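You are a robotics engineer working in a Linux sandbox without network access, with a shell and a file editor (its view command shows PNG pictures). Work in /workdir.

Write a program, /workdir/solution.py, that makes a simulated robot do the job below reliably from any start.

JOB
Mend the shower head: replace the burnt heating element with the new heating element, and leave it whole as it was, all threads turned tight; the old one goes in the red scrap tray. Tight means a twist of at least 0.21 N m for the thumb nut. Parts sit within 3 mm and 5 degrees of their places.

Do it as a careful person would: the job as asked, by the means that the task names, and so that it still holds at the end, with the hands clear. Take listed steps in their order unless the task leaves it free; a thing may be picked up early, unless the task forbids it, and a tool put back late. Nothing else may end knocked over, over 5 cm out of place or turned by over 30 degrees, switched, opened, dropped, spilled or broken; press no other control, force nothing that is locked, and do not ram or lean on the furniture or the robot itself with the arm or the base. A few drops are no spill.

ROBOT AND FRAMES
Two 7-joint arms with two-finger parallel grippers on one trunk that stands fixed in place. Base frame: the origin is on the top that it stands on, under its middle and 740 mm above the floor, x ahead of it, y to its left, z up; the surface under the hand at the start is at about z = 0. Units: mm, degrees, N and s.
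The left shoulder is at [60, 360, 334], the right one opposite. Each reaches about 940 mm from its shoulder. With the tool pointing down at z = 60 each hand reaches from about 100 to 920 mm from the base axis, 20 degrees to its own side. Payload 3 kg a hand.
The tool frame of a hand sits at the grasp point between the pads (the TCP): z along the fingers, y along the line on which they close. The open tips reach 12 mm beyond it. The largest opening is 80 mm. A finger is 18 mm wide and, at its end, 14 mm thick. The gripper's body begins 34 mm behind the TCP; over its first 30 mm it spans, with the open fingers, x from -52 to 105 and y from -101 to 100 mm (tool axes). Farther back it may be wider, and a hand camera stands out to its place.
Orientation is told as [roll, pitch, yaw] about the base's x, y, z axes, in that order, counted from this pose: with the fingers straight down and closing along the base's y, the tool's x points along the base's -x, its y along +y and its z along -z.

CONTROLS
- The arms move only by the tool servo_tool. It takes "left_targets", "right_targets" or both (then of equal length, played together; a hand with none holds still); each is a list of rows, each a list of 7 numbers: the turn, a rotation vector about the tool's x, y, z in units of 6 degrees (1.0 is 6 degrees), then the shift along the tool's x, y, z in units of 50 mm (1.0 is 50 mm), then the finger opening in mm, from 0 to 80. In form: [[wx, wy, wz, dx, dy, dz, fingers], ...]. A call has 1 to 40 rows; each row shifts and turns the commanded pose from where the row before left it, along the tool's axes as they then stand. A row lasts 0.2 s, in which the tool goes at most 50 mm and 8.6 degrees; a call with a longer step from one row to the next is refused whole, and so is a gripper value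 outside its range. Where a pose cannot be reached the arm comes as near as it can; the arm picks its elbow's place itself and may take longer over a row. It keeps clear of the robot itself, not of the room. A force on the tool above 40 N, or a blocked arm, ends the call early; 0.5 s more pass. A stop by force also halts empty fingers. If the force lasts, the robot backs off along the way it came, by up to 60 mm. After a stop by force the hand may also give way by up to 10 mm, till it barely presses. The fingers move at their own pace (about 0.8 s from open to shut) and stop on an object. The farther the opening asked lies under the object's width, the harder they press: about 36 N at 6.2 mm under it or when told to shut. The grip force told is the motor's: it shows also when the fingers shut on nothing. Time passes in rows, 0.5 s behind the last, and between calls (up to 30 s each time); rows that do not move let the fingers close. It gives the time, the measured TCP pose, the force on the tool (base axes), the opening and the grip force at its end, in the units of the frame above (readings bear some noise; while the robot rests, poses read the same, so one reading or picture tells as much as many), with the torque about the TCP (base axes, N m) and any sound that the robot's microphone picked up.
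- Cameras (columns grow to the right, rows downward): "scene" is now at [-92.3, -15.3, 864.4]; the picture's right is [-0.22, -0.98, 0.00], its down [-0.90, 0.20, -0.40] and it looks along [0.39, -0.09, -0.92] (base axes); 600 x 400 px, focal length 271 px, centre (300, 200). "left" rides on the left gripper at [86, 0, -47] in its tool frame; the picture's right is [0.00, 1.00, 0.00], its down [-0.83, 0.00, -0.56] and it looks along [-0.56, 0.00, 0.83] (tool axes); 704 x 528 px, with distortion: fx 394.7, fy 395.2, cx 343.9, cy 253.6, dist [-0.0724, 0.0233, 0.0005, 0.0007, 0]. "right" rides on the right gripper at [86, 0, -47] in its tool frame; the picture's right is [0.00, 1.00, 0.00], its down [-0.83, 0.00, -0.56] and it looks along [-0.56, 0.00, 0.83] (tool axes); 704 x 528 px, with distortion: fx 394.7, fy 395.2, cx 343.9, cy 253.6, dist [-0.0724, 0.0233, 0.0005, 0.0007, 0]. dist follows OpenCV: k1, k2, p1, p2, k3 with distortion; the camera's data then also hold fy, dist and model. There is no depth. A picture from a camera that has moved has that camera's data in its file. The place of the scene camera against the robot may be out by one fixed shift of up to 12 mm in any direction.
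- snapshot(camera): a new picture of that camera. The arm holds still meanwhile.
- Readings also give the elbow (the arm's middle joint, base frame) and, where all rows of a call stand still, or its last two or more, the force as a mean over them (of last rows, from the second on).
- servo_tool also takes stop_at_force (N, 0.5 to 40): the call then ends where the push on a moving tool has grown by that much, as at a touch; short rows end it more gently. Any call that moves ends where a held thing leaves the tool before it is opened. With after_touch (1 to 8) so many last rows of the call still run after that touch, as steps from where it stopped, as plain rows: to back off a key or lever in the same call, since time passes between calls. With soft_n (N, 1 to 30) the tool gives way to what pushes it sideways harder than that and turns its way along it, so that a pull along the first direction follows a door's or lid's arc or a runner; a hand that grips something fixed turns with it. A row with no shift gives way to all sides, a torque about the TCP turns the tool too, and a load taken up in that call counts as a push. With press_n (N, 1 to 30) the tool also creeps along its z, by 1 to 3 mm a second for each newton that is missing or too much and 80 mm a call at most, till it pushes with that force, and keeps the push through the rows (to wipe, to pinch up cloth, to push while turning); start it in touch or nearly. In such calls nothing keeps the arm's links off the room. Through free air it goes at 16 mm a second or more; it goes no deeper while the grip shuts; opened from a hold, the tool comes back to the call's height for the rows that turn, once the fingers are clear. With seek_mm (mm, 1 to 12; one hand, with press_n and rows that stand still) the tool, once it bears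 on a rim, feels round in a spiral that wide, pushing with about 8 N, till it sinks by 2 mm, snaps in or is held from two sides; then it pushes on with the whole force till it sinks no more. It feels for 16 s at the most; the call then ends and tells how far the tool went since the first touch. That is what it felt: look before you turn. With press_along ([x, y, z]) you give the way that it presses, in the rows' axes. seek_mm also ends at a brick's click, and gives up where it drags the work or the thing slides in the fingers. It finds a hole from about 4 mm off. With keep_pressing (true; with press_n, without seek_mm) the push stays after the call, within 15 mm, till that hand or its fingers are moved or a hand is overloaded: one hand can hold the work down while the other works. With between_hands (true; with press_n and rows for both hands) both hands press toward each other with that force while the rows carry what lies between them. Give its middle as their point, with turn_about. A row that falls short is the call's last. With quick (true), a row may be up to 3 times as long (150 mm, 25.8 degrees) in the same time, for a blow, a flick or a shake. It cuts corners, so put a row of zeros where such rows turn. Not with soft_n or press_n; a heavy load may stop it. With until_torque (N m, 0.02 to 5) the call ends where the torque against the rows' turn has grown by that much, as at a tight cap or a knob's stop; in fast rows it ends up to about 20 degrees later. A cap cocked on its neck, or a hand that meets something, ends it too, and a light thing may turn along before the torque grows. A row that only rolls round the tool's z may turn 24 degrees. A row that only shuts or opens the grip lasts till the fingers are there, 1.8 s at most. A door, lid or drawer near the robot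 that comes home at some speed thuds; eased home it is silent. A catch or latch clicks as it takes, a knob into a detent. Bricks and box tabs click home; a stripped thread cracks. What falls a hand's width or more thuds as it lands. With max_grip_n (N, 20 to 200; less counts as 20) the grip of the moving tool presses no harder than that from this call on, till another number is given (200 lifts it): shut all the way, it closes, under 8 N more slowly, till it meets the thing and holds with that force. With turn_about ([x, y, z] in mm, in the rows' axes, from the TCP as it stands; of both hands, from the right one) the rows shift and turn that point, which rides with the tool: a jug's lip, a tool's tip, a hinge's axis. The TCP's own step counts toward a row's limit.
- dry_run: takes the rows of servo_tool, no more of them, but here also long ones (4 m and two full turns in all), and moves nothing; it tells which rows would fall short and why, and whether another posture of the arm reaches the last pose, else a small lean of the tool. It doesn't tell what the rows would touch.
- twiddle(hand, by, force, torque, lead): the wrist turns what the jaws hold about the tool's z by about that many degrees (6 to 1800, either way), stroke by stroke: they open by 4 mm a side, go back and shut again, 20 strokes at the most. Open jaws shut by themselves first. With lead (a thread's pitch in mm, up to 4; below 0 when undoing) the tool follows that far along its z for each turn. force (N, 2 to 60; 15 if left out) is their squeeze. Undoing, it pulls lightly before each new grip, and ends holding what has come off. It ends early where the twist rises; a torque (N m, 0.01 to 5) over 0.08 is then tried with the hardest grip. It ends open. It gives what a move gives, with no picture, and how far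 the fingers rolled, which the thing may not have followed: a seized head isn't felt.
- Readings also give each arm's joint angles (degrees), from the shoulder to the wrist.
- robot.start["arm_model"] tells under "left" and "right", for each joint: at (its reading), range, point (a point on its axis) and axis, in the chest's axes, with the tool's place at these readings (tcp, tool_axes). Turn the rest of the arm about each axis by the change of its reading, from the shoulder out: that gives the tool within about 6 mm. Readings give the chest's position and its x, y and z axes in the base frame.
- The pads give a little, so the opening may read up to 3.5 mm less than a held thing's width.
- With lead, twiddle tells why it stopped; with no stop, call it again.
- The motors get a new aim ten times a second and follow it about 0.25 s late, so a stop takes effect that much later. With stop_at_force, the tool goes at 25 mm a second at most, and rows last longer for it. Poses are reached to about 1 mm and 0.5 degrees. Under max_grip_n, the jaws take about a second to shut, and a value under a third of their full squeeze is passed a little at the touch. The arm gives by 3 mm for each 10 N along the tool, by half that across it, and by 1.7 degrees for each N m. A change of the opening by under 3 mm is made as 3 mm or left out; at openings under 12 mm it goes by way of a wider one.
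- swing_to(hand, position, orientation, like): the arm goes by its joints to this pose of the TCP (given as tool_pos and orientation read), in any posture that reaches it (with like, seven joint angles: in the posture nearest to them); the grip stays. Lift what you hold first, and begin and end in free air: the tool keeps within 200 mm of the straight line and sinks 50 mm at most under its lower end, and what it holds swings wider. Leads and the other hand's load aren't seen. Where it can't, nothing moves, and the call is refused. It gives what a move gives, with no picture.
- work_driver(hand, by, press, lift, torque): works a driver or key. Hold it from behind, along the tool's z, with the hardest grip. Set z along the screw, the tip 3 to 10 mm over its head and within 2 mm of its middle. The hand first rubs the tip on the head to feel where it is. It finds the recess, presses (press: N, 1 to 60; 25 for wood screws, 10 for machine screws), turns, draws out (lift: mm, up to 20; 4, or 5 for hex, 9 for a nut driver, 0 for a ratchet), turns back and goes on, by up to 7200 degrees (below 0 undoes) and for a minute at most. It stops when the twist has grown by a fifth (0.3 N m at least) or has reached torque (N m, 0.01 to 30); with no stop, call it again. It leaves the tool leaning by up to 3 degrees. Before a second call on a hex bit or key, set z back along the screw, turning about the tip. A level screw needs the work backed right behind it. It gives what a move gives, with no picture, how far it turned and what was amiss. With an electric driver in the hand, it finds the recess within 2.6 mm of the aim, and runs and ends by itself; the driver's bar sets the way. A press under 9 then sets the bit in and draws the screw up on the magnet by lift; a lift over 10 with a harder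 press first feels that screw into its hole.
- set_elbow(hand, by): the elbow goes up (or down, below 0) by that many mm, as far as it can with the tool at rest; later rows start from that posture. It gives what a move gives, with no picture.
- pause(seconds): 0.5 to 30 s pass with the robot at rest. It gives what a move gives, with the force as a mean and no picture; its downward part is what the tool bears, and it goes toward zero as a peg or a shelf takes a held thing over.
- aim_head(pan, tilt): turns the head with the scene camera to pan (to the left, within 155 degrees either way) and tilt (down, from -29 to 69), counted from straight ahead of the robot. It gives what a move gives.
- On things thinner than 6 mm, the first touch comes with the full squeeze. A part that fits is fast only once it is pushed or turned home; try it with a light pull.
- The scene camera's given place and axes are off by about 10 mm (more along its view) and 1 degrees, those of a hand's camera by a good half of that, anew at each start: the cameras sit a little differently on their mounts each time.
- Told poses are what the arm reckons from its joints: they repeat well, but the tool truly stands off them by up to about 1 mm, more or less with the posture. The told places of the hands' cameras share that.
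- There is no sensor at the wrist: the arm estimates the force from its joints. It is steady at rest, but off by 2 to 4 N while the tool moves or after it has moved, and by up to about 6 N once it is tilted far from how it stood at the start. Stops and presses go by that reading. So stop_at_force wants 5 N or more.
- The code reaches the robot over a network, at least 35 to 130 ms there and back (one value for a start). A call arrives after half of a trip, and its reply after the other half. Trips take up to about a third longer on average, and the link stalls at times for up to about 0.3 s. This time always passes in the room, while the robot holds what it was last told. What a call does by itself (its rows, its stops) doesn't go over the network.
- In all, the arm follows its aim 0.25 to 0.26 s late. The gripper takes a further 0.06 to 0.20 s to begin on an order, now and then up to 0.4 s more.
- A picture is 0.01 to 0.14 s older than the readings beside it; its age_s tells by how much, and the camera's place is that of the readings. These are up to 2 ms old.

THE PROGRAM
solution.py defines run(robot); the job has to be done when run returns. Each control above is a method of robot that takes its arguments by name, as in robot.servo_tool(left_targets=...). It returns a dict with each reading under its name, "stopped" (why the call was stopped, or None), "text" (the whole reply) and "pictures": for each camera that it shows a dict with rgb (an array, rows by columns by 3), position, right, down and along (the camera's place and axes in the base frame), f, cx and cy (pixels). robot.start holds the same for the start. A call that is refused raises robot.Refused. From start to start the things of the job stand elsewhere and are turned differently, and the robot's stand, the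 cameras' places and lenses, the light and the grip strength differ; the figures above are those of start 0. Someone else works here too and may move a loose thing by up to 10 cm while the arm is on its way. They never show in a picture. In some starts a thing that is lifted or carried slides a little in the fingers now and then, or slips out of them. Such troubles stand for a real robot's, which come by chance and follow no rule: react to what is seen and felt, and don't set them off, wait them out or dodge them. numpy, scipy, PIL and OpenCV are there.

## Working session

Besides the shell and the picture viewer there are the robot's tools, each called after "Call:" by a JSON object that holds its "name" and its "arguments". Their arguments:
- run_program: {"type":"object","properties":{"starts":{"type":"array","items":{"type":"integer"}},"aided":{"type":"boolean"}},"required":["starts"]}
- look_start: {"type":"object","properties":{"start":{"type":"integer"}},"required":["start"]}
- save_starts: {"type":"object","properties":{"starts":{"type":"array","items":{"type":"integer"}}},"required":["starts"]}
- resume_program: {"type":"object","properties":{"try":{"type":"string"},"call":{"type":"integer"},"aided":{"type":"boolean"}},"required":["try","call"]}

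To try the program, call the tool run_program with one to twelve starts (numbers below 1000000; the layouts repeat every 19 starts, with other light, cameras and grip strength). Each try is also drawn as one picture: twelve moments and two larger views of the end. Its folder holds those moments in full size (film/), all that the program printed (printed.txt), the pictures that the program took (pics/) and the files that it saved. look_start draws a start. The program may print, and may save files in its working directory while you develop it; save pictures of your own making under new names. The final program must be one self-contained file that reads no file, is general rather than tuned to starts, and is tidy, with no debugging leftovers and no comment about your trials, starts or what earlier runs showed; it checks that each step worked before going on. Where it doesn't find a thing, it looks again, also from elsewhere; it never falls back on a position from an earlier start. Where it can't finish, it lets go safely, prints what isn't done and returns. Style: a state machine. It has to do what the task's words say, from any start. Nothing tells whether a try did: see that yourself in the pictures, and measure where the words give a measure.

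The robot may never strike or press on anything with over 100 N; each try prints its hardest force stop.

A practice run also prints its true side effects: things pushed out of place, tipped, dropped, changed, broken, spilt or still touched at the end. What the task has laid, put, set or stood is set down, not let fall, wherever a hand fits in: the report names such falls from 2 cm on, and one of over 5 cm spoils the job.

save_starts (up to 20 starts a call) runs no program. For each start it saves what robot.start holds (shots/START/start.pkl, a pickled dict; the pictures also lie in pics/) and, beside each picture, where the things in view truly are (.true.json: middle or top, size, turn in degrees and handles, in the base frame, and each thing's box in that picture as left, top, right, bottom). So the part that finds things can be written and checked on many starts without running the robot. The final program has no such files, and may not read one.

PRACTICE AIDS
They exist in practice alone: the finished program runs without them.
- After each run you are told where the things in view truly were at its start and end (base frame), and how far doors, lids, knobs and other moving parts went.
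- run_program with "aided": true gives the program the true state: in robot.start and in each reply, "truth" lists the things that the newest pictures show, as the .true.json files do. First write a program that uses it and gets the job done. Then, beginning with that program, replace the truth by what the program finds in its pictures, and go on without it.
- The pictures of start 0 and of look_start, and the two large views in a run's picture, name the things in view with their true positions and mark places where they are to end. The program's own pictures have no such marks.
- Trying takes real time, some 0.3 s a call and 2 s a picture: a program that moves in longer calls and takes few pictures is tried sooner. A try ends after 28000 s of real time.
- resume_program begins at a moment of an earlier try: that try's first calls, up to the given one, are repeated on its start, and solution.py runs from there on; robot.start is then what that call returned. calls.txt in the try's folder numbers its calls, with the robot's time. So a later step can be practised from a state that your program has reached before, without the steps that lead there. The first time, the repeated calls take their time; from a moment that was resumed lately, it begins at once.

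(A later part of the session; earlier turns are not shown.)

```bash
            world.stack += (part,)
        else:
            world.loose[part] = pose
        return State.LOOK_ROUND

    def back_off(self):
        """After a mishap: take what the hand holds to a free place, or else let go where it is."""
        if self.world is None:
            return State.SURVEY
        move = self.move
        if move and move.arm.holding:
            arm = move.arm
            threaded = self.world.place_of(arm.pose.at) is Place.ROD and (arm.pose @ move.in_hand).at[2] < ROD_TOP
            escape = None if threaded else self.first_in_reach(move.part, self.world.escapes(move))
            if escape:
                self.move = escape
                return State.CARRY
        self.release()
        return State.LOOK_ROUND

    def release(self):
        """Lower what a hand holds till it rests on something, and open."""
        if self.move:
            arm = self.move.arm
            if arm.holding:
                arm.feel(at_height(arm.aim, 10))
            arm.open(opening_for(self.move.part))

    def finish(self):
        print('The shower head is mended, and the burnt element lies in the scrap tray.')
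        return State.END

    def give_up(self):
        for step in (self.release, self.rest):
            try:
                step()
            except (Dropped, Blocked, self.robot.Refused) as error:
                print(f'While letting go: {error}')
        print(f'Given up: {self.troubles[-1]}.')
        if self.world is None or BURNT in self.world.stack:
            print('Not done: the burnt element is still in the shower head.')
        if self.world:
            print('Not in the head:', ', '.join(part.name for part in World.MENDED if part not in self.world.stack))
        return State.END


def run(robot):
    Job(robot).run()
E
python - <<'E'
exec(open('/workdir/dev/sub.py').read())
sub('src/e_plan.py','''    def crossing(self, arm''','''    def escapes(self, move):
        """Ways to put down the part that is held on this move."""
        arm, part, skyline = move.arm, move.part, self.skyline(move.part)
        for feet in self.parking_places(part):
            releases = self.releases(arm, part, skyline, feet, move.in_hand, arm.polar(move.release)[4])
            for _, release in distinct(releases, 45, 10):
                yield replace(move, goal=Place.BENCH, release=release)

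    def vantages(self, skyline, spot):
        """(arm, stops) that bring a hand's camera high over a spot or near it, the nearest first."""
        places = level_grid(spot * LEVEL + (TRAVEL + 25) * UP, 120, 120, 120).reshape(-1, 3)
        stances = [(math.dist(at[:2], spot[:2]) + abs(math.dist(at[:2], arm.shoulder[:2]) - 450) / 3, arm, at)
                   for arm in self.arms for at in places if math.dist(at[:2], arm.shoulder[:2]) > 250 and at[0] > 100]
        for _, arm, at in sorted(stances, key=lambda stance: stance[0]):
            yield arm, self.crossing(arm, skyline, arm.aim, arm.stance(at, 30))

    def crossing(self, arm''')
sub('src/e_plan.py','''def alike(''','''def settled(part, pose, level):
    """The resting pose on that level into which the part tips from this pose."""
    top = pose.axes[:, 2] * (-1 if part.reversible and pose.lean > 90 else 1)
    lean = min(part.leans, key=lambda lean: abs(lean - math.degrees(math.acos(np.clip(top[2], -1, 1)))))
    return part.resting(pose(part.middle) * LEVEL + level * UP, lean, math.degrees(math.atan2(top[1], top[0])))


def alike(''')
sub('src/e_plan.py',"SEEN = 0.62                                      # the least score of a sighting\n","")
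sub('src/b_sight.py','''def sighting(view''','''def best_pose(sightings):
    """The pose of the best of these sightings, or None if none is good enough."""
    best = max(sightings, key=lambda sighting: sighting.score, default=None)
    return best.pose if best and best.score > SEEN else None


def sighting(view''')
sub('src/b_sight.py','''class View:''','''SEEN = 0.62   # the least score of a sighting


class View:''')
sub('src/b_sight.py','''def find_tray(''','''def find_standing(view, part, reach):
    """The pose of a part that stands upright on the bench, in a picture from afar; or None."""
    spots = colour_spots(view, part, BENCH_MIDDLE + part.middle, reach)
    return best_pose(sighting(view, part, upright(*spot[:2]), 12, (3, 3, 0, 0, 0, 0)) for spot in spots[:8])


def is_bare(view, at, radius):
    """Whether nothing but the mat shows round a point."""
    return view.shows(['mat'], at + np.linspace(0, radius, 6)[:, None, None] * circle(12)).mean() > 0.93


def find_tray(''')
E
cat > dev/t11.py <<'E'
exec(open('dev/lib.py').read())
import json
for k in sorted(glob.glob('shots/*'),key=lambda s:int(s[6:])):
    st=pickle.load(open(k+'/start.pkl','rb')); v=View(st['pictures']['scene'])
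    tr={t['name']:t for t in json.load(open(k+'/pics/000_scene.true.json'))['things']}
    H=np.array(tr['spray head']['centre'])*[1,1,0]; h=find_head(v)
    if h is None: print(k,'no head'); continue
    v.camera=v.camera.shifted(H-h); E=np.array(tr['heating element']['centre']) if 'heating element' in tr else np.zeros(3)
    S=[sighting(v,ELEMENT,upright(*s[:2]),12,(3,3,0,0,0,0)) for s in colour_spots(v,ELEMENT,BENCH_MIDDLE+ELEMENT.middle,600)[:8]]
    S.sort(key=lambda s:-s.score)
    print(k,'head err %.0f'%math.dist(h,H),' '.join('d%d %.2f(%.2f %.2f %.2f)'%(math.dist(s.pose.at[:2],E[:2]),s.score,s.share,s.within,s.outside) for s in S[:3]))
E
python dev/t11.py
```

```text
shots/0 head err 11 d4 1.16(0.73 0.87 0.02) d659 0.70(0.49 0.79 0.37) d358 0.63(0.44 0.76 0.36)
shots/1 head err 14 d1 1.19(0.74 0.96 0.06) d750 0.70(0.47 0.91 0.44) d634 0.66(0.45 0.89 0.48)
shots/2 head err 7 d3 1.02(0.63 0.79 0.01) d752 0.75(0.52 0.89 0.42) d202 0.69(0.48 0.78 0.36)
shots/3 head err 17 d3 1.18(0.79 0.80 0.01) d686 0.71(0.48 0.83 0.39) d191 0.69(0.46 0.82 0.35)
shots/4 head err 14 d2 1.21(0.75 0.95 0.04) d686 0.70(0.49 0.85 0.43) d792 0.69(0.48 0.78 0.36)
shots/5 head err 16 d4 1.16(0.75 0.90 0.08) d738 0.72(0.51 0.77 0.34) d477 0.70(0.51 0.72 0.33)
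shots/6 head err 17 d434 0.73(0.51 0.79 0.36) d7 0.72(0.47 0.75 0.24) d611 0.61(0.45 0.88 0.56)
shots/7 head err 16 d5 1.15(0.77 0.91 0.14) d673 0.72(0.52 0.74 0.33) d774 0.62(0.42 0.71 0.32)
shots/8 head err 24 d9 1.16(0.77 0.81 0.02) d679 0.66(0.43 0.83 0.37) d324 0.65(0.43 0.81 0.35)
shots/9 head err 2 d2 1.15(0.73 0.87 0.03) d242 0.73(0.47 0.90 0.38) d827 0.62(0.38 0.90 0.43)
shots/10 head err 16 d3 1.19(0.77 0.91 0.07) d744 0.78(0.55 0.77 0.32) d483 0.64(0.45 0.62 0.25)
shots/11 head err 12 d3 1.21(0.79 0.93 0.08) d712 0.69(0.47 0.92 0.48) d600 0.68(0.48 0.75 0.35)
shots/12 head err 4 d13 1.17(0.79 0.96 0.19) d524 0.67(0.46 0.81 0.39) d791 0.58(0.38 0.74 0.35)
shots/13 head err 11 d7 1.23(0.80 0.89 0.02) d6 1.22(0.81 0.86 0.04) d741 0.73(0.48 0.88 0.39)
shots/14 head err 30 d9 1.22(0.77 0.95 0.05) d490 0.73(0.52 0.76 0.34) d540 0.71(0.49 0.77 0.33)
shots/15 head err 18 d2 1.20(0.76 0.92 0.04) d516 0.73(0.48 0.82 0.34) d471 0.63(0.46 0.88 0.53)
shots/16 head err 5 d2 1.15(0.75 0.88 0.08) d616 0.67(0.45 0.88 0.42) d480 0.65(0.47 0.68 0.33)
shots/17 head err 26 d5 1.16(0.74 0.91 0.07) d456 0.69(0.44 0.85 0.35) d800 0.63(0.41 0.90 0.46)
shots/18 head err 20 d5 1.16(0.73 0.88 0.01) d722 0.73(0.50 0.89 0.44) d608 0.62(0.46 0.81 0.49)
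```

```bash
cd /workdir; ls -la src dev; cat build.sh; cat src/a_parts.py
```

```text
dev:
total 336
drwxr-xr-x  2 agent agent   4096 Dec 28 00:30 .
drwxr-xr-x 11 agent agent   4096 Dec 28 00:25 ..
-rw-r--r--  1 agent agent   3739 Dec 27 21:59 base.py
-rw-r--r--  1 agent agent   2329 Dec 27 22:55 cal0.py
-rw-r--r--  1 agent agent   1620 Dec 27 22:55 cal1.py
-rw-r--r--  1 agent agent 158947 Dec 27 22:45 dots.pk
-rw-r--r--  1 agent agent    882 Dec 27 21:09 e1.py
-rw-r--r--  1 agent agent   1810 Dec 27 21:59 e10.py
-rw-r--r--  1 agent agent   1099 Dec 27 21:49 e11.py
-rw-r--r--  1 agent agent   2041 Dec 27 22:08 e12.py
-rw-r--r--  1 agent agent   1285 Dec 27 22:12 e13.py
-rw-r--r--  1 agent agent   2041 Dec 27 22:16 e14.py
-rw-r--r--  1 agent agent    872 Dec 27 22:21 e15.py
-rw-r--r--  1 agent agent    716 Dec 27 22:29 e16.py
-rw-r--r--  1 agent agent   1244 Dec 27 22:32 e17.py
-rw-r--r--  1 agent agent    833 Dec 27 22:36 e18.py
-rw-r--r--  1 agent agent    801 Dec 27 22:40 e19.py
-rw-r--r--  1 agent agent   1039 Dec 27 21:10 e2.py
-rw-r--r--  1 agent agent    782 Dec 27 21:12 e3.py
-rw-r--r--  1 agent agent    361 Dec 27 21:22 e4.py
-rw-r--r--  1 agent agent   1286 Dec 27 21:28 e5.py
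-rw-r--r--  1 agent agent   1576 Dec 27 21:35 e6.py
-rw-r--r--  1 agent agent   1596 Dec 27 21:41 e7.py
-rw-r--r--  1 agent agent    552 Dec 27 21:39 e8.py
-rw-r--r--  1 agent agent   1943 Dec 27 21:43 e9.py
-rw-r--r--  1 agent agent   1752 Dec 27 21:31 kin.py
-rwxr-xr-x  1 agent agent    356 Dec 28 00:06 lg
-rw-r--r--  1 agent agent   1783 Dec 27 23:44 lib.py
-rwxr-xr-x  1 agent agent   1222 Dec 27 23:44 m.py
-rw-r--r--  1 agent agent    143 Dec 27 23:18 sub.py
-rw-r--r--  1 agent agent    837 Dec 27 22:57 t1.py
-rw-r--r--  1 agent agent   1072 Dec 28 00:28 t10.py
-rw-r--r--  1 agent agent    839 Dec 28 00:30 t11.py
-rw-r--r--  1 agent agent    922 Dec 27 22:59 t2.py
-rw-r--r--  1 agent agent   1699 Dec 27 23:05 t3.py
-rw-r--r--  1 agent agent   1342 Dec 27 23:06 t4.py
-rw-r--r--  1 agent agent   1933 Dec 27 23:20 t5.py
-rw-r--r--  1 agent agent   1047 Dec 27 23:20 t6.py
-rw-r--r--  1 agent agent   1450 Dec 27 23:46 t7.py
-rw-r--r--  1 agent agent    925 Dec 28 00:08 t8.py
-rw-r--r--  1 agent agent   1821 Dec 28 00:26 t9.py
-rw-r--r--  1 agent agent   1748 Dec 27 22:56 unwrap.py
-rw-r--r--  1 agent agent   3548 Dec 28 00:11 x_drop.py
-rw-r--r--  1 agent agent    972 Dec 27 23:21 x_reach.py
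-rw-r--r--  1 agent agent    727 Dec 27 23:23 x_rest.py
-rw-r--r--  1 agent agent   1189 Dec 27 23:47 x_stats.py

src:
total 96
drwxr-xr-x  2 agent agent  4096 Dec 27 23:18 .
drwxr-xr-x 11 agent agent  4096 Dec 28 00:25 ..
-rw-r--r--  1 agent agent  5034 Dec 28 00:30 a_parts.py
-rw-r--r--  1 agent agent 17560 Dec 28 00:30 b_sight.py
-rw-r--r--  1 agent agent  5614 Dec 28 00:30 c_room.py
-rw-r--r--  1 agent agent  8779 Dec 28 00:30 d_arm.py
-rw-r--r--  1 agent agent 15962 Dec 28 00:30 e_plan.py
-rw-r--r--  1 agent agent 17132 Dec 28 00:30 f_job.py
-rw-r--r--  1 agent agent  4081 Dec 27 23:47 z_debug.py
#!/bin/sh
cd /workdir
if [ "$1" = final ]; then cat src/[a-y]_*.py > solution.py; else cat src/[a-z]_*.py $1 > solution.py; fi
python -m py_compile solution.py && wc -l solution.py
"""Mend the shower head: take it apart, swap the heating element, build it up again."""
import math
from collections import Counter
from copy import copy
from dataclasses import dataclass, replace
from enum import Enum, auto
from functools import cached_property

import cv2
import numpy as np
from scipy.optimize import least_squares
from scipy.spatial.transform import Rotation

UP = np.array([0.0, 0.0, 1.0])
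LEVEL = 1 - UP
BENCH_MIDDLE = np.array([250.0, 0.0, 0.0])


# --------------------------------------------------------------------------- geometry

def turn(vector):
    """The rotation matrix of a rotation vector in degrees."""
    return Rotation.from_rotvec(vector, degrees=True).as_matrix()


def circle(count):
    """That many level unit vectors, evenly spread."""
    angles = np.linspace(0, 2 * np.pi, count, endpoint=False)
    return np.column_stack([np.cos(angles), np.sin(angles), np.zeros(count)])


def unit(vector):
    return vector / np.maximum(np.linalg.norm(vector, axis=-1, keepdims=True), 1e-9)


@dataclass(eq=False)
class Pose:
    """A place and its axes (as columns). A part's place is the middle of its foot."""
    at: np.ndarray
    axes: np.ndarray

    def __call__(self, points):
        return self.at + np.asarray(points) @ self.axes.T

    def __matmul__(self, other):
        return Pose(self(other.at), self.axes @ other.axes)

    def inverse(self):
        return Pose(-self.at @ self.axes, self.axes.T)

    def shifted(self, by):
        return Pose(self.at + by, self.axes)

    @property
    def lean(self):
        """Degrees between its z axis and the vertical."""
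        return math.degrees(math.acos(np.clip(self.axes[2, 2], -1, 1)))


def upright(x, y, z=0.0):
    return Pose(np.array([x, y, z], float), np.eye(3))


# --------------------------------------------------------------------------- the parts

@dataclass(frozen=True)
class Part:
    """A turned part. Heights count from its foot."""
    name: str
    colours: tuple
    profile: tuple   # outline as (radius, height) corners, from the hole in its foot to the hole in its top
    leans: tuple     # the angles to the vertical at which it can come to rest
    seat: float      # height of its foot above the bench when it sits in the head
    hold: float      # height of the grasp point
    width: float     # width at the grasp point
    tilt: float      # the hand's tilt at the head: a part deep on the rod needs the palm out of the way

    @property
    def radius(self):
        return max(radius for radius, _ in self.profile)

    @property
    def height(self):
        return self.profile[-1][1]

    @property
    def middle(self):
        return self.height / 2 * UP

    @cached_property
    def corners(self):
        """Points on the circles that the profile's corners draw."""
        return np.vstack([radius * circle(40) + height * UP for radius, height in self.profile])

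    @property
    def reversible(self):
        return 180 not in self.leans

    def bottom(self, pose):
        """The height of its lowest point at that pose."""
        return pose(self.corners)[:, 2].min()

    def resting(self, at, lean=0.0, heading=0.0):
        """Its pose with the middle above `at` and resting at that level, the top leaning toward `heading`."""
        axes = turn(heading * UP) @ turn([0, lean, 0])
        pose = Pose(at - axes @ self.middle, axes)
        return pose.shifted((at[2] - self.bottom(pose)) * UP)


SLANT = 47.0
SPOOL = ((4.7, 0), (17.5, 0), (17.5, 42), (4.7, 42))
CAP = Part('end cap', ('blue',), ((4.2, 0), (10, 0), (10, 14.3), (0, 17.8)), (0, 90, 141, 180), 166, 14, 20, 0)
NUT = Part('thumb nut', ('brass',), ((4.8, 0), (15.6, 0), (15.6, 11.8), (4.8, 11.8)), (0, 90), 152, 13.7, 31, 0)
SPRAY = Part('spray head', ('pale',), ((53, 0), (56, 0), (56, 44), (51, 50.5), (14, 50.5), (14, 64), (5, 64)),
             (0, 90, 180), 88, 64.2, 28, 0)
FILTER = Part('filter screen', ('blue',), ((5.2, 0), (40, 0), (40, 3), (12, 3), (12, 16), (5.2, 16)),
              (0, 180), 118, 19.3, 24, SLANT)
RING = Part('seal ring', ('red',), ((4.5, 0), (19, 0), (19, 9), (4.5, 9)), (0, 90), 109, 16.5, 38, SLANT)
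CHAMBER = Part('heating chamber', ('pale', 'grey'), ((20.5, 0), (23.5, 0), (23.5, 44), (21.5, 47), (5, 47)),
               (0, 90, 180), 62, 37, 47, SLANT)
BURNT = Part('burnt heating element', ('dark',), SPOOL, (0, 90), 62, 37, 35, SLANT)
ELEMENT = Part('new heating element', ('pale', 'brass'), SPOOL, (0, 90), 62, 36, 35, SLANT)

ROD_TOP = 178.0
BOWL_RADIUS, BOWL_RIM = 56.0, 88.0
PIPE_TOP, PIPE_REACH = 78.0, 170.0                  # the pipe and its flange, from the head's axis
THREAD_PITCH, THREAD_START = 1.25, 160.0            # the nut's foot meets the thread at that height
TIGHT = 0.21                                        # N m
TRAY_SIZE, TRAY_RIM, TRAY_FLOOR = (100.0, 120.0), 28.0, 4.0
NOZZLE_RADII = np.array([22.0, 29.0, 36.0, 43.0])   # circles of nozzles on the spray head
NOZZLE_LEVEL = 50.5                                 # their height above its foot
```

```bash
cd /workdir; cat src/b_sight.py
```

```text
# --------------------------------------------------------------------------- seeing

SEEN = 0.62   # the least score of a sighting


class View:
    """One picture with its camera; `mount` corrects the told camera pose (degrees, mm)."""

    def __init__(self, picture, mount=np.zeros(6)):
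        self.rgb = np.asarray(picture['rgb'])
        axes = np.array([picture['right'], picture['down'], picture['along']], float).T
        self.told = Pose(np.array(picture['position'], float), Rotation.from_matrix(axes).as_matrix())
        self.focal = np.array([picture['f'], picture.get('fy', picture['f'])], float)
        self.centre = np.array([picture['cx'], picture['cy']], float)
        self.bend = np.array(picture.get('dist', np.zeros(5)), float)
        self.lab = cv2.GaussianBlur(cv2.cvtColor(self.rgb.astype(np.float32) / 255, cv2.COLOR_RGB2Lab), (0, 0), 0.8)
        self.remount(mount)

    def remount(self, mount):
        self.camera = self.told @ Pose(mount[3:], turn(mount[:3]))

    def pixels(self, points):
        """Where points show in the picture; far outside it for points out of sight."""
        local = self.camera.inverse()(points)
        flat = local[..., :2] / np.maximum(local[..., 2:], 1.0)
        x, y = flat[..., 0], flat[..., 1]
        square = x * x + y * y
        k1, k2, p1, p2, k3 = self.bend
        radial = 1 + square * (k1 + square * (k2 + square * k3))
        bent = np.stack([x * radial + 2 * p1 * x * y + p2 * (square + 2 * x * x),
                         y * radial + 2 * p2 * x * y + p1 * (square + 2 * y * y)], -1)
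        return np.where((square < 3)[..., None], bent * self.focal + self.centre, -1e4)

    def sights(self, pixels):
        """The lines of sight through pixels, in the camera's axes."""
        lens = np.array([[self.focal[0], 0, self.centre[0]], [0, self.focal[1], self.centre[1]], [0, 0, 1]])
        flat = cv2.undistortPoints(np.asarray(pixels, float).reshape(-1, 1, 2), lens, self.bend).reshape(-1, 2)
        return np.column_stack([flat, np.ones(len(flat))])

    def inside(self, pixels):
        return np.all((pixels > 2) & (pixels < np.array(self.rgb.shape[1::-1]) - 3), axis=-1)

    @staticmethod
    def sample(image, pixels):
        """The image at a two-dimensional array of pixels."""
        return cv2.remap(image, pixels.astype(np.float32), None, cv2.INTER_LINEAR, borderMode=cv2.BORDER_REPLICATE)

    def contrast(self, pixels, normals):
        """How much the colour changes across edges that lie at these pixels."""
        step = self.sample(self.lab, pixels + normals) - self.sample(self.lab, pixels - normals)
        return np.linalg.norm(step, axis=-1)

    def pixel_size(self, point):
        return np.linalg.norm(point - self.camera.at) / self.focal[0]

    @cached_property
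    def colours(self):
        """A mask for each colour, judged against the mat so that light and colour cast drop out."""
        log = np.log(cv2.GaussianBlur(self.rgb.astype(np.float32), (0, 0), 0.7) + 8)
        tint = np.dstack([log[..., 0] - log[..., 1], log[..., 2] - log[..., 1], log[..., 1]])
        bench = self.pixels(level_grid(np.array([225.0, 0, 0]), 225, 600, 8)).reshape(-1, 2)
        bench = bench[self.inside(bench)]
        seen = self.sample(tint, bench[None])[0] if len(bench) > 100 else tint[::8, ::8].reshape(-1, 3)
        green = -seen[:, 0] - seen[:, 1]
        red, blue, light = np.moveaxis(tint - np.median(seen[green >= np.percentile(green, 55)], axis=0), -1, 0)
        plain = (red > 0.08) & (red < 0.6) & (red + blue > 0.17) & (blue - red < 0.3)
        pale = (red > 0.05) & (red < 0.6) & (red + blue + 0.4 * light > 0.25) & (blue - red < 0.3) & (light > 0.1)
        masks = dict(mat=(red + blue < 0.15) & (red < 0.2) & (blue - red < 0.3) & (light > -1.2) & ~pale,
                     blue=blue - red > 0.45,
                     red=(red > 0.8) & (blue > -0.6),
                     brass=(red - blue > 0.6) & (blue < -0.25),
                     pale=pale,
                     grey=plain & (light < 0.4),
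                     dark=plain & (light < -0.25))
        return {name: mask.astype(np.float32) for name, mask in masks.items()}

    def shows(self, colours, points):
        """For a two-dimensional array of points: 1 where they show one of these colours, else 0."""
        pixels = self.pixels(points)
        return np.max([self.sample(self.colours[colour], pixels) for colour in colours], axis=0) * self.inside(pixels)


def level_grid(middle, reach_x, reach_y, step):
    """A level grid of points round `middle`, indexed by x and then y."""
    xs, ys = np.meshgrid(np.arange(-reach_x, reach_x + 1e-6, step), np.arange(-reach_y, reach_y + 1e-6, step),
                         indexing='ij')
    return middle + np.dstack([xs, ys, np.zeros_like(xs)])


def disc(radius):
    """A round mask with that radius in cells."""
    span = np.arange(-math.ceil(radius), math.ceil(radius) + 1)
    return (np.hypot(span[:, None], span) <= radius + 0.3).astype(np.uint8)


def on_plane(camera, sights, plane):
    """Where lines of sight meet the xy plane of a pose, in that pose's x and y."""
    eye = plane.inverse() @ camera
    ways = sights @ eye.axes.T
    return eye.at[:2] - ways[:, :2] * (eye.at[2] / ways[:, 2:])


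def visible_edges(part, eye):
    """Points and directions of the edges of a part that show from `eye`, all in the part's frame."""
    circles = part.corners[np.any(part.corners * LEVEL, axis=1)]
    points, ways = [circles], [unit(np.cross(UP, circles))]
    distance, bearing = math.hypot(*eye[:2]), math.atan2(eye[1], eye[0])
    for (radius, low), (radius_above, high) in zip(part.profile, part.profile[1:]):
        if radius == radius_above and radius < distance:
            heights = np.linspace(low, high, int((high - low) / 3) + 2)[1:-1, None]
            for angle in bearing + np.array([-1, 1]) * math.acos(radius / distance):
                points.append(radius * np.array([math.cos(angle), math.sin(angle), 0]) + heights * UP)
                ways.append(np.tile(UP, (len(heights), 1)))
    points, ways = np.vstack(points), np.vstack(ways)
    radii, heights = np.array(part.profile, float).T
    path = points[:, None] + unit(eye - points)[:, None] * np.geomspace(1.5, 80, 14)[:, None]
    body = np.interp(path[..., 2], heights + 1e-3 * np.arange(len(heights)), radii, left=0, right=0)
    shows = ~np.any(np.hypot(path[..., 0], path[..., 1]) < body - 0.25, axis=1)
    return points[shows], ways[shows]


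def nudged(part, pose, change):
    """The pose shifted by change[:3] and turned about the part's middle by change[3:]."""
    axes = turn(change[3:]) @ pose.axes
    return Pose(pose(part.middle) + change[:3] - axes @ part.middle, axes)


def drawn_edges(view, part, pose):
    """The part's edge points that lie in the picture, with their pixels and normals there."""
    points, ways = visible_edges(part, pose.inverse()(view.camera.at))
    pixels = view.pixels(pose(points))
    along = unit(view.pixels(pose(points + 0.3 * ways)) - pixels)
    keep = view.inside(pixels)
    return points[keep], pixels[keep], along[keep, ::-1] * [1, -1]


def slide_to_edges(view, part, pose, reach):
    """The pose shifted sideways, by up to `reach`, to where its edges meet most contrast."""
    points, _, normals = drawn_edges(view, part, pose)
    if len(points) < 20:
        return pose
    pixel = view.pixel_size(pose.at)
    step = max(0.7, 1.5 * pixel, reach / 12)
    shifts = level_grid(np.zeros(3), step * (reach // step), step * (reach // step), step).reshape(-1, 3)
    contrast = view.contrast(view.pixels(pose(points) + shifts[:, None]), 0.8 * step / pixel * normals)
    return pose.shifted(shifts[np.argmax(np.mean(contrast / (contrast + 8), axis=1))])


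def fit_edges(view, part, pose, spread):
    """Fit the pose to the picture's edges, as far as `spread` (mm, degrees) lets each of its six
    coordinates move. Returns the pose and the share of the part's edges that were found."""
    spread = np.maximum(np.asarray(spread, float), 1e-3)
    change, share = np.zeros(6), 0.0
    for window in np.round(np.geomspace(max(4, 1.5 / view.pixel_size(pose.at)), 2, 6)):
        points, pixels, normals = drawn_edges(view, part, nudged(part, pose, change))
        if len(points) < 20:
            return pose, 0.0
        offsets = np.arange(-window, window + 0.1, 0.25)
        contrast = view.contrast(pixels[:, None] + offsets[:, None] * normals[:, None], normals[:, None])
        best = contrast.argmax(axis=1)
        miss = offsets[best]
        found = (contrast.max(axis=1) > 3) & (np.abs(miss) < window)
        share = np.sum(found & (np.abs(miss) < 1.3)) / (len(found) + 25)   # a few edges fit by chance
        slopes = np.column_stack([
            np.sum((view.pixels(nudged(part, pose, change + 0.1 * way)(points)) - pixels) * normals, axis=1) / 0.1
            for way in np.eye(6)])
        step = np.zeros(6)
        for _ in range(4):
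            weight = 0.1 * found / (1 + ((miss - slopes @ step) / (window / 3)) ** 2) ** 2
            step = np.linalg.solve(slopes.T @ (weight[:, None] * slopes) + np.diag(spread ** -2),
                                   slopes.T @ (weight * miss) - change / spread ** 2)
        change += step
    return nudged(part, pose, change), share


def colour_match(view, part, pose, shifts=np.zeros((1, 3))):
    """For each shift of the pose: the share of the part's colours within its outline, and just outside it."""
    corners, middle = pose(part.corners), pose(part.middle)
    outline = corners[np.argmax(view.pixels(corners) @ circle(24)[:, :2].T, axis=0)]
    spokes = np.vstack([outline, (outline + np.roll(outline, 1, axis=0)) / 2]) - middle
    return [view.shows(part.colours, middle + shifts[:, None] + np.vstack([s * spokes for s in scales])).mean(axis=1)
            for scales in ((0.5, 0.7, 0.88), (1.12, 1.3))]


def colour_spots(view, part, around, reach):
    """Points at the level of `around` where a patch of the part's colour and size shows, the best first."""
    cell, radius = 2.0, part.radius
    grid = level_grid(around, reach + radius + 10, reach + radius + 10, cell)
    shows = view.shows(part.colours, grid)
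    inner, outer = (cv2.filter2D(shows, -1, disc(r / cell).astype(np.float32)) for r in (radius, radius + 9))
    area, ring_area = disc(radius / cell).sum(), disc((radius + 9) / cell).sum() - disc(radius / cell).sum()
    score = inner / area - (outer - inner) / ring_area
    peaks = (score >= cv2.dilate(score, disc(radius / cell))) & (score > 0.2)
    spots = []
    for spot in grid[peaks][np.argsort(-score[peaks])]:
        if np.linalg.norm(spot - around) <= reach and all(np.linalg.norm(spot - s) > radius for s in spots):
            spots.append(spot)
    return spots


@dataclass
class Sighting:
    pose: Pose
    score: float
    share: float = 0
    within: float = 0
    outside: float = 0


def best_pose(sightings):
    """The pose of the best of these sightings, or None if none is good enough."""
    best = max(sightings, key=lambda sighting: sighting.score, default=None)
    return best.pose if best and best.score > SEEN else None


def sighting(view, part, guess, reach, spread):
    """The part fitted to the picture near a guess, scored by its edges and its colour."""
    pose, share = fit_edges(view, part, slide_to_edges(view, part, guess, reach), spread)
    within, outside = colour_match(view, part, pose)
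    return Sighting(pose, share + 0.5 * (within[0] - outside[0]), share, within[0], outside[0])


def sightings_at(view, part, spot):
    """The part resting at the level of `spot` and near it: one sighting for each of its leans."""
    shifts = level_grid(np.zeros(3), part.radius, part.radius, part.radius / 6).reshape(-1, 3)
    for lean in part.leans:
        guesses = []
        for heading in range(0, 180 if part.reversible else 360, 15) if lean % 180 else [0]:
            pose = part.resting(spot, lean, heading)
            match = np.subtract(*colour_match(view, part, pose, shifts))
            guesses.append((match.max(), pose.shifted(shifts[match.argmax()])))
        guesses.sort(key=lambda guess: -guess[0])
        yield max((sighting(view, part, pose, 5, (3, 3, 0, 0, 0, 15)) for _, pose in guesses[:6]), key=lambda s: s.score)


def sightings_on_rod(view, part, head):
    """The part threaded on the rod, or caught on it, at the heights that match its colour best."""
    seated = upright(*head[:2], part.seat)
    rises = np.arange(0, ROD_TOP - part.seat + 1, 3)[:, None] * UP
    for rise in rises[np.argsort(-np.subtract(*colour_match(view, part, seated, rises)))[:6]]:
        yield sighting(view, part, seated.shifted(rise), 3, (2, 2, 3, 3, 3, 0))


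def find_head(view):
    """Where the axis of the whole shower head meets the bench, from its blue cap on the pale spray head; or None."""
    best, most = None, 0.25
    for spot in colour_spots(view, CAP, BENCH_MIDDLE + (CAP.seat + CAP.height - 4) * UP, 450)[:4]:
        spray = slide_to_edges(view, SPRAY, upright(*spot[:2], SPRAY.seat), 12)
        spray, share = fit_edges(view, SPRAY, spray, (3, 3, 0, 0, 0, 0))
        share *= view.shows(SPRAY.colours, spray(NOZZLE_RADII[1:, None, None] * circle(12) + NOZZLE_LEVEL * UP)).mean()
        if share > most:
            best, most = spray.at * LEVEL, share
    return best


def find_standing(view, part, reach):
    """The pose of a part that stands upright on the bench, in a picture from afar; or None."""
    spots = colour_spots(view, part, BENCH_MIDDLE + part.middle, reach)
    return best_pose(sighting(view, part, upright(*spot[:2]), 12, (3, 3, 0, 0, 0, 0)) for spot in spots[:8])


def is_bare(view, at, radius):
    """Whether nothing but the mat shows round a point."""
    return view.shows(['mat'], at + np.linspace(0, radius, 6)[:, None, None] * circle(12)).mean() > 0.93


def find_tray(view, around, reach):
    """The pose of the scrap tray, from the red patch of its size, or None."""
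    cell = 2.0
    grid = level_grid(around * [1, 1, 0] + TRAY_RIM * UP, reach + 100, reach + 100, cell)
    red = cv2.morphologyEx((view.shows(['red'], grid) > 0.5).astype(np.uint8), cv2.MORPH_OPEN, disc(2))
    best, least = None, 24.0
    for outline in cv2.findContours(red, cv2.RETR_EXTERNAL, cv2.CHAIN_APPROX_SIMPLE)[0]:
        corners = cv2.boxPoints(cv2.minAreaRect(grid[outline[:, 0, 1], outline[:, 0, 0], :2].astype(np.float32)))
        short, long = sorted(np.diff(corners[:3].astype(float), axis=0), key=np.linalg.norm)
        misfit = np.abs(np.linalg.norm([short, long], axis=1) - TRAY_SIZE).max()
        if misfit < least:
            best = Pose(np.append(corners.mean(axis=0), 0), turn(math.degrees(math.atan2(*short[::-1])) * UP))
            least = misfit
    return best


def nozzle_misses(camera, sights, spray):
    """How far the nozzles seen lie off their circles on a spray head at that pose."""
    radii = np.linalg.norm(on_plane(camera, sights, spray @ upright(0, 0, NOZZLE_LEVEL)), axis=1)
    return radii - NOZZLE_RADII[np.abs(radii[:, None] - NOZZLE_RADII).argmin(axis=1)]


def find_nozzles(view, guess, reach):
    """The spray head's pose from its nozzles, near `guess`, and the lines of sight to them; or None."""
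    grey = view.rgb.astype(np.float32).mean(axis=2)
    ground = cv2.morphologyEx(grey, cv2.MORPH_CLOSE, np.ones((13, 13), np.uint8))
    _, _, sizes, middles = cv2.connectedComponentsWithStats(((grey < 0.72 * ground) & (ground > 50)).astype(np.uint8))
    middles = middles[(sizes[:, 4] >= 2) & (sizes[:, 2:4].max(axis=1) < 14)]
    if len(middles) < 40:
        return None
    sights = view.sights(middles)
    shifts = level_grid(np.zeros(3), reach, reach, 1.5).reshape(-1, 3)
    scores = []
    for rise in np.arange(-12, 12.1, 3):
        flat = on_plane(view.camera, sights, guess @ upright(0, 0, NOZZLE_LEVEL + rise))
        flat = flat[np.linalg.norm(flat, axis=1) < 45 + 1.5 * reach]
        radii = np.linalg.norm(flat - shifts[:, None, :2], axis=2)
        hits = np.exp(-np.abs(radii[..., None] - NOZZLE_RADII).min(axis=2) ** 2).sum(axis=1)
        scores.append((hits.max(), *(shifts[hits.argmax()] + rise * UP)))
    pose = guess @ upright(*max(scores)[1:])
    for scale in (0.8, 0.25):
        near = sights[np.abs(nozzle_misses(view.camera, sights, pose)) < 3 * scale]
        if len(near) < 40:
            return None
        fit = least_squares(lambda change: np.append(nozzle_misses(view.camera, near, nudged(SPRAY, pose, change)),
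                                                     change / 100), np.zeros(6), loss='cauchy', f_scale=scale)
        pose = nudged(SPRAY, pose, fit.x)
    near = sights[np.abs(nozzle_misses(view.camera, sights, pose)) < 0.35]
    return (pose, near) if len(near) >= 40 else None


def calibrate(sightings):
    """A hand camera's mounting error and the head's axis, from (view, spray head pose, lines of sight) of
    the seated spray head."""
    in_camera = [view.camera.inverse() @ pose for view, pose, _ in sightings]

    def misses(unknown):
        mount = Pose(unknown[3:6], turn(unknown[:3]))
        out = [unknown[:3] / 0.6, unknown[3:6] / 7]
        for (view, _, _), seen in zip(sightings, in_camera):
            spray = view.told @ mount @ seen
            out += [(spray(NOZZLE_LEVEL * UP) - [*unknown[6:], SPRAY.seat + NOZZLE_LEVEL]) / 0.4,
                    np.degrees(spray.axes[:2, 2]) / 0.15]
        return np.concatenate(out)

    fit = least_squares(misses, np.append(np.zeros(6), sightings[0][1].at[:2]))
    return fit.x[:6], np.append(fit.x[6:], 0)
```

```bash
cd /workdir; cat src/c_room.py src/d_arm.py
```

```text
# --------------------------------------------------------------------------- room for the hand

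def box_points(*spans):
    """Points on the faces of a box with these spans along x, y and z."""
    ticks = [np.linspace(low, high, math.ceil((high - low) / 20) + 1) for low, high in spans]
    points = np.stack(np.meshgrid(*ticks), -1).reshape(-1, 3)
    return points[np.any((points == np.min(spans, axis=1)) | (points == np.max(spans, axis=1)), axis=1)]


WRIST = np.array([0.0, 0.0, -207.0])   # where the last two joints meet, in the tool's frame
GRIPPER = np.vstack([box_points((-22, 22), (-90, 90), (-126, -34)),     # body
                     box_points((-13, 13), (-101, 101), (-126, -34)),   # its rounded ends
                     box_points((-52, -30), (-20, 20), (-85, -45)),     # box on its back
                     box_points((70, 105), (-22, 22), (-80, -38)),      # camera
                     *(55 * circle(12) - depth * UP for depth in (130, 160, 190, 220, 250, 275))])
WRIST_BULGE = np.vstack([65 * circle(12) - 25 * UP, 35 * circle(12) - 62 * UP])


def hand_points(at, axes, opening, shoulder):
    """Points on the hand and wrist, for arrays of tool places and axes."""
    finger = np.vstack([box_points((-9, 9), (opening / 2, opening / 2 + 14), (-8, 12)),
                        box_points((-9, 9), (opening / 2 + 8, opening / 2 + 26), (-34, -20))])
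    rigid = at[:, None] + np.vstack([GRIPPER, finger, finger * [1, -1, 1]]) @ axes.transpose(0, 2, 1)
    wrist, along = at + axes @ WRIST, axes[:, :, 2]
    forearm = (0.8 * shoulder + 0.2 * wrist) * [1, 1, 0] + 640 * UP - wrist
    bulge = wrist + 88 * unit(forearm - along * np.sum(forearm * along, axis=1, keepdims=True))
    return np.concatenate([rigid, bulge[:, None] + WRIST_BULGE], axis=1)


def widened(heights, beside, above):
    """A height map with a margin beside and above all that stands on the bench."""
    return cv2.dilate(heights + np.float32(above) * (heights > 0), disc(beside / Bench.CELL))


class Bench:
    """How high the fixed things stand on the bench, on a grid, and where its mat lies bare."""
    CELL = 4.0
    GRID = level_grid(np.array([320.0, 0, 0]), 480, 800, CELL)

    def __init__(self, view, head, loose, shoulders):
        """From a scene picture; `loose` lists (place, radius) of the things that will be tracked apart."""
        bare = view.shows(['mat'], self.GRID) > 0.5
        for at, radius in loose:
            bare |= self.distance(at) < radius + 25
        bare = cv2.morphologyEx(bare.astype(np.uint8), cv2.MORPH_CLOSE, disc(1))
        _, patch, sizes, _ = cv2.connectedComponentsWithStats(cv2.morphologyEx(bare, cv2.MORPH_OPEN, disc(2)))
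        bare = (patch > 0) & (sizes[patch, 4] > 1500)
        # The furniture begins where the mat ends; gaps between its legs and the head's outline do not count.
        ahead = self.GRID[..., 0]
        front = np.maximum(np.max(ahead * bare, axis=0), head[0] + 110).astype(np.float32)[None]
        front = cv2.morphologyEx(front, cv2.MORPH_OPEN, np.ones((1, 41), np.uint8))
        depth = ahead - cv2.morphologyEx(front, cv2.MORPH_CLOSE, np.ones((1, 15), np.uint8)) + 8
        pipe = ~bare & (self.distance(head) < PIPE_REACH) & (ahead > head[0] + BOWL_RADIUS)
        self.furniture = np.where(depth > 0, np.minimum(120 + 1.1 * depth, 275), PIPE_TOP * pipe).astype(np.float32)
        # The arms keep clear of the robot's mast and of each other's feet by themselves; it is only tight there.
        self.robot = np.float32(900) * (self.distance(np.zeros(3)) < 90)
        for shoulder in shoulders:
            self.robot[self.distance(shoulder) < 125] = 400
        free = bare & (self.furniture + self.robot == 0)
        self.elbow_room = self.CELL * cv2.distanceTransform(free.astype(np.uint8), cv2.DIST_L2, 5)

    def distance(self, point):
        return np.hypot(self.GRID[..., 0] - point[0], self.GRID[..., 1] - point[1])

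    def read(self, values, points):
        cells = np.round((points[..., :2] - self.GRID[0, 0, :2]) / self.CELL).astype(int)
        return values[np.clip(cells[..., 0], 0, values.shape[0] - 1), np.clip(cells[..., 1], 0, values.shape[1] - 1)]

    def is_open(self, point):
        """Whether a loose part can be there."""
        return self.read(self.furniture + self.robot, point) == 0

    def skyline(self, posts, tray, level):
        """The least height for the hand, with three growing margins, among what stands higher than `level`:
        the furniture, the tray and posts given as (place, radius, top)."""
        heights = self.furniture
        for at, radius, top in posts:
            heights = np.maximum(heights, np.float32(top) * (self.distance(at) < radius + 1))
        if tray is not None:
            over = np.all(np.abs(tray.inverse()(self.GRID)[..., :2]) < np.array(TRAY_SIZE) / 2, axis=2)
            heights = np.maximum(heights, np.float32(TRAY_RIM) * over)
        heights = heights * (heights > level + 1)
        return widened(heights, 4, 3), widened(heights, 12, 6), widened(heights, 26, 12)

    def crowding(self, skyline, points):
        """For each set of hand points: 0 with room to spare, more in a narrow place, infinite where it touches."""
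        touches, *tight = (np.any(points[..., 2] < self.read(heights, points) + 0.5, axis=-1)
                           for heights in (*skyline, self.robot))
        return np.where(touches, np.inf, np.sum(tight, axis=0))

    def headroom(self, skyline, points):
        """How far these points must be raised to pass over everything."""
        return np.max(self.read(skyline[-1], points) - points[..., 2])


# --------------------------------------------------------------------------- the arms

FINGERS_DOWN = np.diag([-1.0, 1.0, -1.0])
TRAVEL = 225.0   # an empty hand crosses the bench at this height
REST_POSTURE = [0, -40, 0, 126, 0, 94, 0]   # joint angles with the elbow straight back
STROKE = 270.0   # degrees that the wrist rolls in one stroke on the nut


class Dropped(Exception):
    """The part has left the fingers."""


class Blocked(Exception):
    """A move met something or fell short."""


def tool_axes(angles):
    """The tool's axes for [roll, pitch, yaw], or for an array of them."""
    return Rotation.from_euler('xyz', angles, degrees=True).as_matrix() @ FINGERS_DOWN


def wrapped(angle):
    return (angle + 180) % 360 - 180


def level_axes(tool):
    """Upright axes whose y is the line on which the fingers close."""
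    across = unit(tool.axes[:, 1] * LEVEL)
    return np.column_stack([np.cross(across, UP), across, UP])


def at_height(pose, height):
    return Pose(np.append(pose.at[:2], height), pose.axes)


class Arm:
    """One arm with its gripper and its camera."""

    def __init__(self, robot, side):
        self.robot, self.side = robot, side
        model = robot.start['arm_model'][side]
        self.shoulder = np.array(robot.start['chest position']) + model['point'][1]
        self.reply = robot.start
        self.aim = self.pose          # the commanded pose, from which rows count
        self.opening = 80.0
        self.holding = None           # the part in the fingers
        self.snapped = False          # a snap has been heard since the fingers last shut
        self.mount = np.zeros(6)      # its camera's mounting error
        self.head = None              # the head's axis as this arm sees it
        self.resting = False

    def reads(self, name):
        return np.array(self.reply[f'{self.side}_{name}'], float)

    @property
    def pose(self):
        return Pose(self.reads('tool_pos'), tool_axes(self.reads('orientation')))

    @property
    def gap(self):
        return float(self.reads('finger_gap'))

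    def look(self):
        return View(self.robot.snapshot(camera=self.side)['pictures'][self.side], self.mount)

    def bearing(self, at):
        """The yaw of the line from the shoulder to a point."""
        return np.degrees(np.arctan2(at[..., 1] - self.shoulder[1], at[..., 0] - self.shoulder[0]))

    def stance(self, at, tilt=0.0, swivel=0.0):
        """The tool at a point, tilted with the fingers back toward the shoulder, and swivelled from there."""
        return Pose(np.array(at, float), tool_axes([0, tilt, self.bearing(at) + swivel]))

    def polar(self, pose):
        """A pose as distance and bearing from the shoulder, height, roll, tilt and swivel."""
        roll, tilt, yaw = Rotation.from_matrix(pose.axes @ FINGERS_DOWN).as_euler('xyz', degrees=True)
        bearing = self.bearing(pose.at)
        return np.array([math.dist(pose.at[:2], self.shoulder[:2]), bearing, pose.at[2], roll, tilt,
                         wrapped(yaw - bearing)])

    def between(self, start, end, shares):
        """Poses on the way between two; the way bends round the shoulder, which keeps it in reach."""
        first = self.polar(start)
        way = first + np.outer(shares, self.polar(end) - first)
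        distance, bearing, height, roll, tilt, swivel = way.T
        places = np.column_stack([self.shoulder[0] + distance * np.cos(np.radians(bearing)),
                                  self.shoulder[1] + distance * np.sin(np.radians(bearing)), height])
        return [Pose(*pose) for pose in zip(places, tool_axes(np.column_stack([roll, tilt, bearing + swivel])))]

    def rows(self, poses, start=None):
        steps = [before.inverse() @ after for before, after in zip([start or self.aim, *poses], poses)]
        return [[*map(float, Rotation.from_matrix(step.axes).as_rotvec(degrees=True) / 6), *map(float, step.at / 50),
                 self.opening] for step in steps]

    def route(self, stops, pace):
        """Poses through the stops, at most `pace` mm and 8 degrees apart, easing in and out of each."""
        poses = []
        for start, end in zip([self.aim, *stops], stops):
            fine = np.array(self.rows(self.between(start, end, np.linspace(0.1, 1, 10)), start))
            count = 10 * max(np.linalg.norm(fine[:, :3], axis=1).max() * 6 / 8,
                             np.linalg.norm(fine[:, 3:6], axis=1).max() * 50 / pace)
            weights = np.array([0.3, 0.7, *[1.0] * max(0, math.ceil(count - 2)), 0.7, 0.3] if count > 0.3 else [1.0])
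            poses += self.between(start, end, np.cumsum(weights) / weights.sum())
        return poses

    def can_reach(self, *stops):
        poses = [pose for start, end in zip([self.aim, *stops], stops)
                 for pose in self.between(start, end, [1 / 4, 2 / 4, 3 / 4, 1])]
        try:
            return 'every row is in reach' in self.robot.dry_run(**{f'{self.side}_targets': self.rows(poses)})['text']
        except self.robot.Refused:
            return False

    def send(self, rows, **options):
        """Play rows; True if they all ran. A stop that was not asked for is raised."""
        self.resting = False
        for first in range(0, len(rows), 40):
            batch = rows[first:first + 40]
            self.reply = self.robot.servo_tool(**{f'{self.side}_targets': batch}, **options)
            for row in np.array(batch, float):
                self.aim = self.aim @ Pose(50 * row[3:6], turn(6 * row[:3]))
            self.snapped |= any('heard' in line and 'snap' in line for line in self.reply['text'].splitlines())
            short = 'out of reach' in self.reply['text']
            if self.reply['stopped'] or short or 'press_n' in options:
                self.aim = self.pose
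            if self.holding and self.gap < self.holding.width - 8:
                self.holding = None
                raise Dropped()
            if short or (self.reply['stopped'] and not options):
                raise Blocked(self.reply['stopped'] or 'a pose is out of reach')
            if self.reply['stopped']:
                return False
        return True

    def slide(self, *stops, pace):
        """Move without feeling for a touch."""
        self.send(self.rows(self.route(stops, pace)))

    def go(self, *stops, pace=45.0):
        """Move to a pose in free air."""
        self.slide(*stops, pace=pace)
        drift = self.aim.inverse() @ self.pose   # rows are counted from the aim, so keep it true
        self.aim = self.aim @ Pose(0.3 * drift.at, turn(0.3 * Rotation.from_matrix(drift.axes).as_rotvec(degrees=True)))

    def feel(self, goal, force=6.0, step=2.0):
        """Move in short steps till something is touched; returns how far above the goal the tool ended."""
        count = math.ceil(math.dist(goal.at, self.aim.at) / step + 1e-6)
        self.send(self.rows(self.between(self.aim, goal, np.arange(1, count + 1) / count)), stop_at_force=force)
        return self.pose.at[2] - goal.at[2]

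    def seek(self, width):
        """Press down and feel round for the hole."""
        self.send([[0, 0, 0, 0, 0, 0, self.opening]] * 3, press_n=8, seek_mm=width,
                  press_along=[float(x) for x in -UP @ self.aim.axes])

    def roll(self, angle, sink=0.0, step=24.0, **options):
        """Roll about the tool's z while sinking along it; True if nothing ended the roll early."""
        count = math.ceil(abs(angle) / step)
        return self.send([[0, 0, angle / count / 6, 0, 0, sink / count / 50, self.opening]] * count, **options)

    def grip(self, part, force=200):
        """Shut the fingers on the part."""
        self.opening, self.snapped = 0.0, False
        self.send(self.rows([self.aim]), max_grip_n=force)
        if not -6 < self.gap - part.width < 2.5:
            raise Blocked(f'the fingers shut to {self.gap:.0f} mm')
        self.holding = part

    def open(self, opening):
        self.holding, self.opening = None, float(opening)
        self.send(self.rows([self.aim]))

    def rest(self):
        """Up in front of its own shoulder, clear of the bench and of the other arm."""
        if self.resting:
            return
        aside = self.stance(self.shoulder * LEVEL + [320, 0, 540])
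        if self.aim.at[2] < TRAVEL - 10:
            self.go(at_height(self.aim, TRAVEL))
        self.opening = 80.0
        for stops in ([aside], [at_height(self.aim, 400), aside], [at_height(self.aim, 300)]):
            if self.can_reach(*stops):
                self.go(*stops)
                break
        self.reply = self.robot.swing_to(hand=self.side, position=aside.at.tolist(), orientation=[0, 0, 0],
                                         like=REST_POSTURE)
        self.aim, self.resting = aside, True
```

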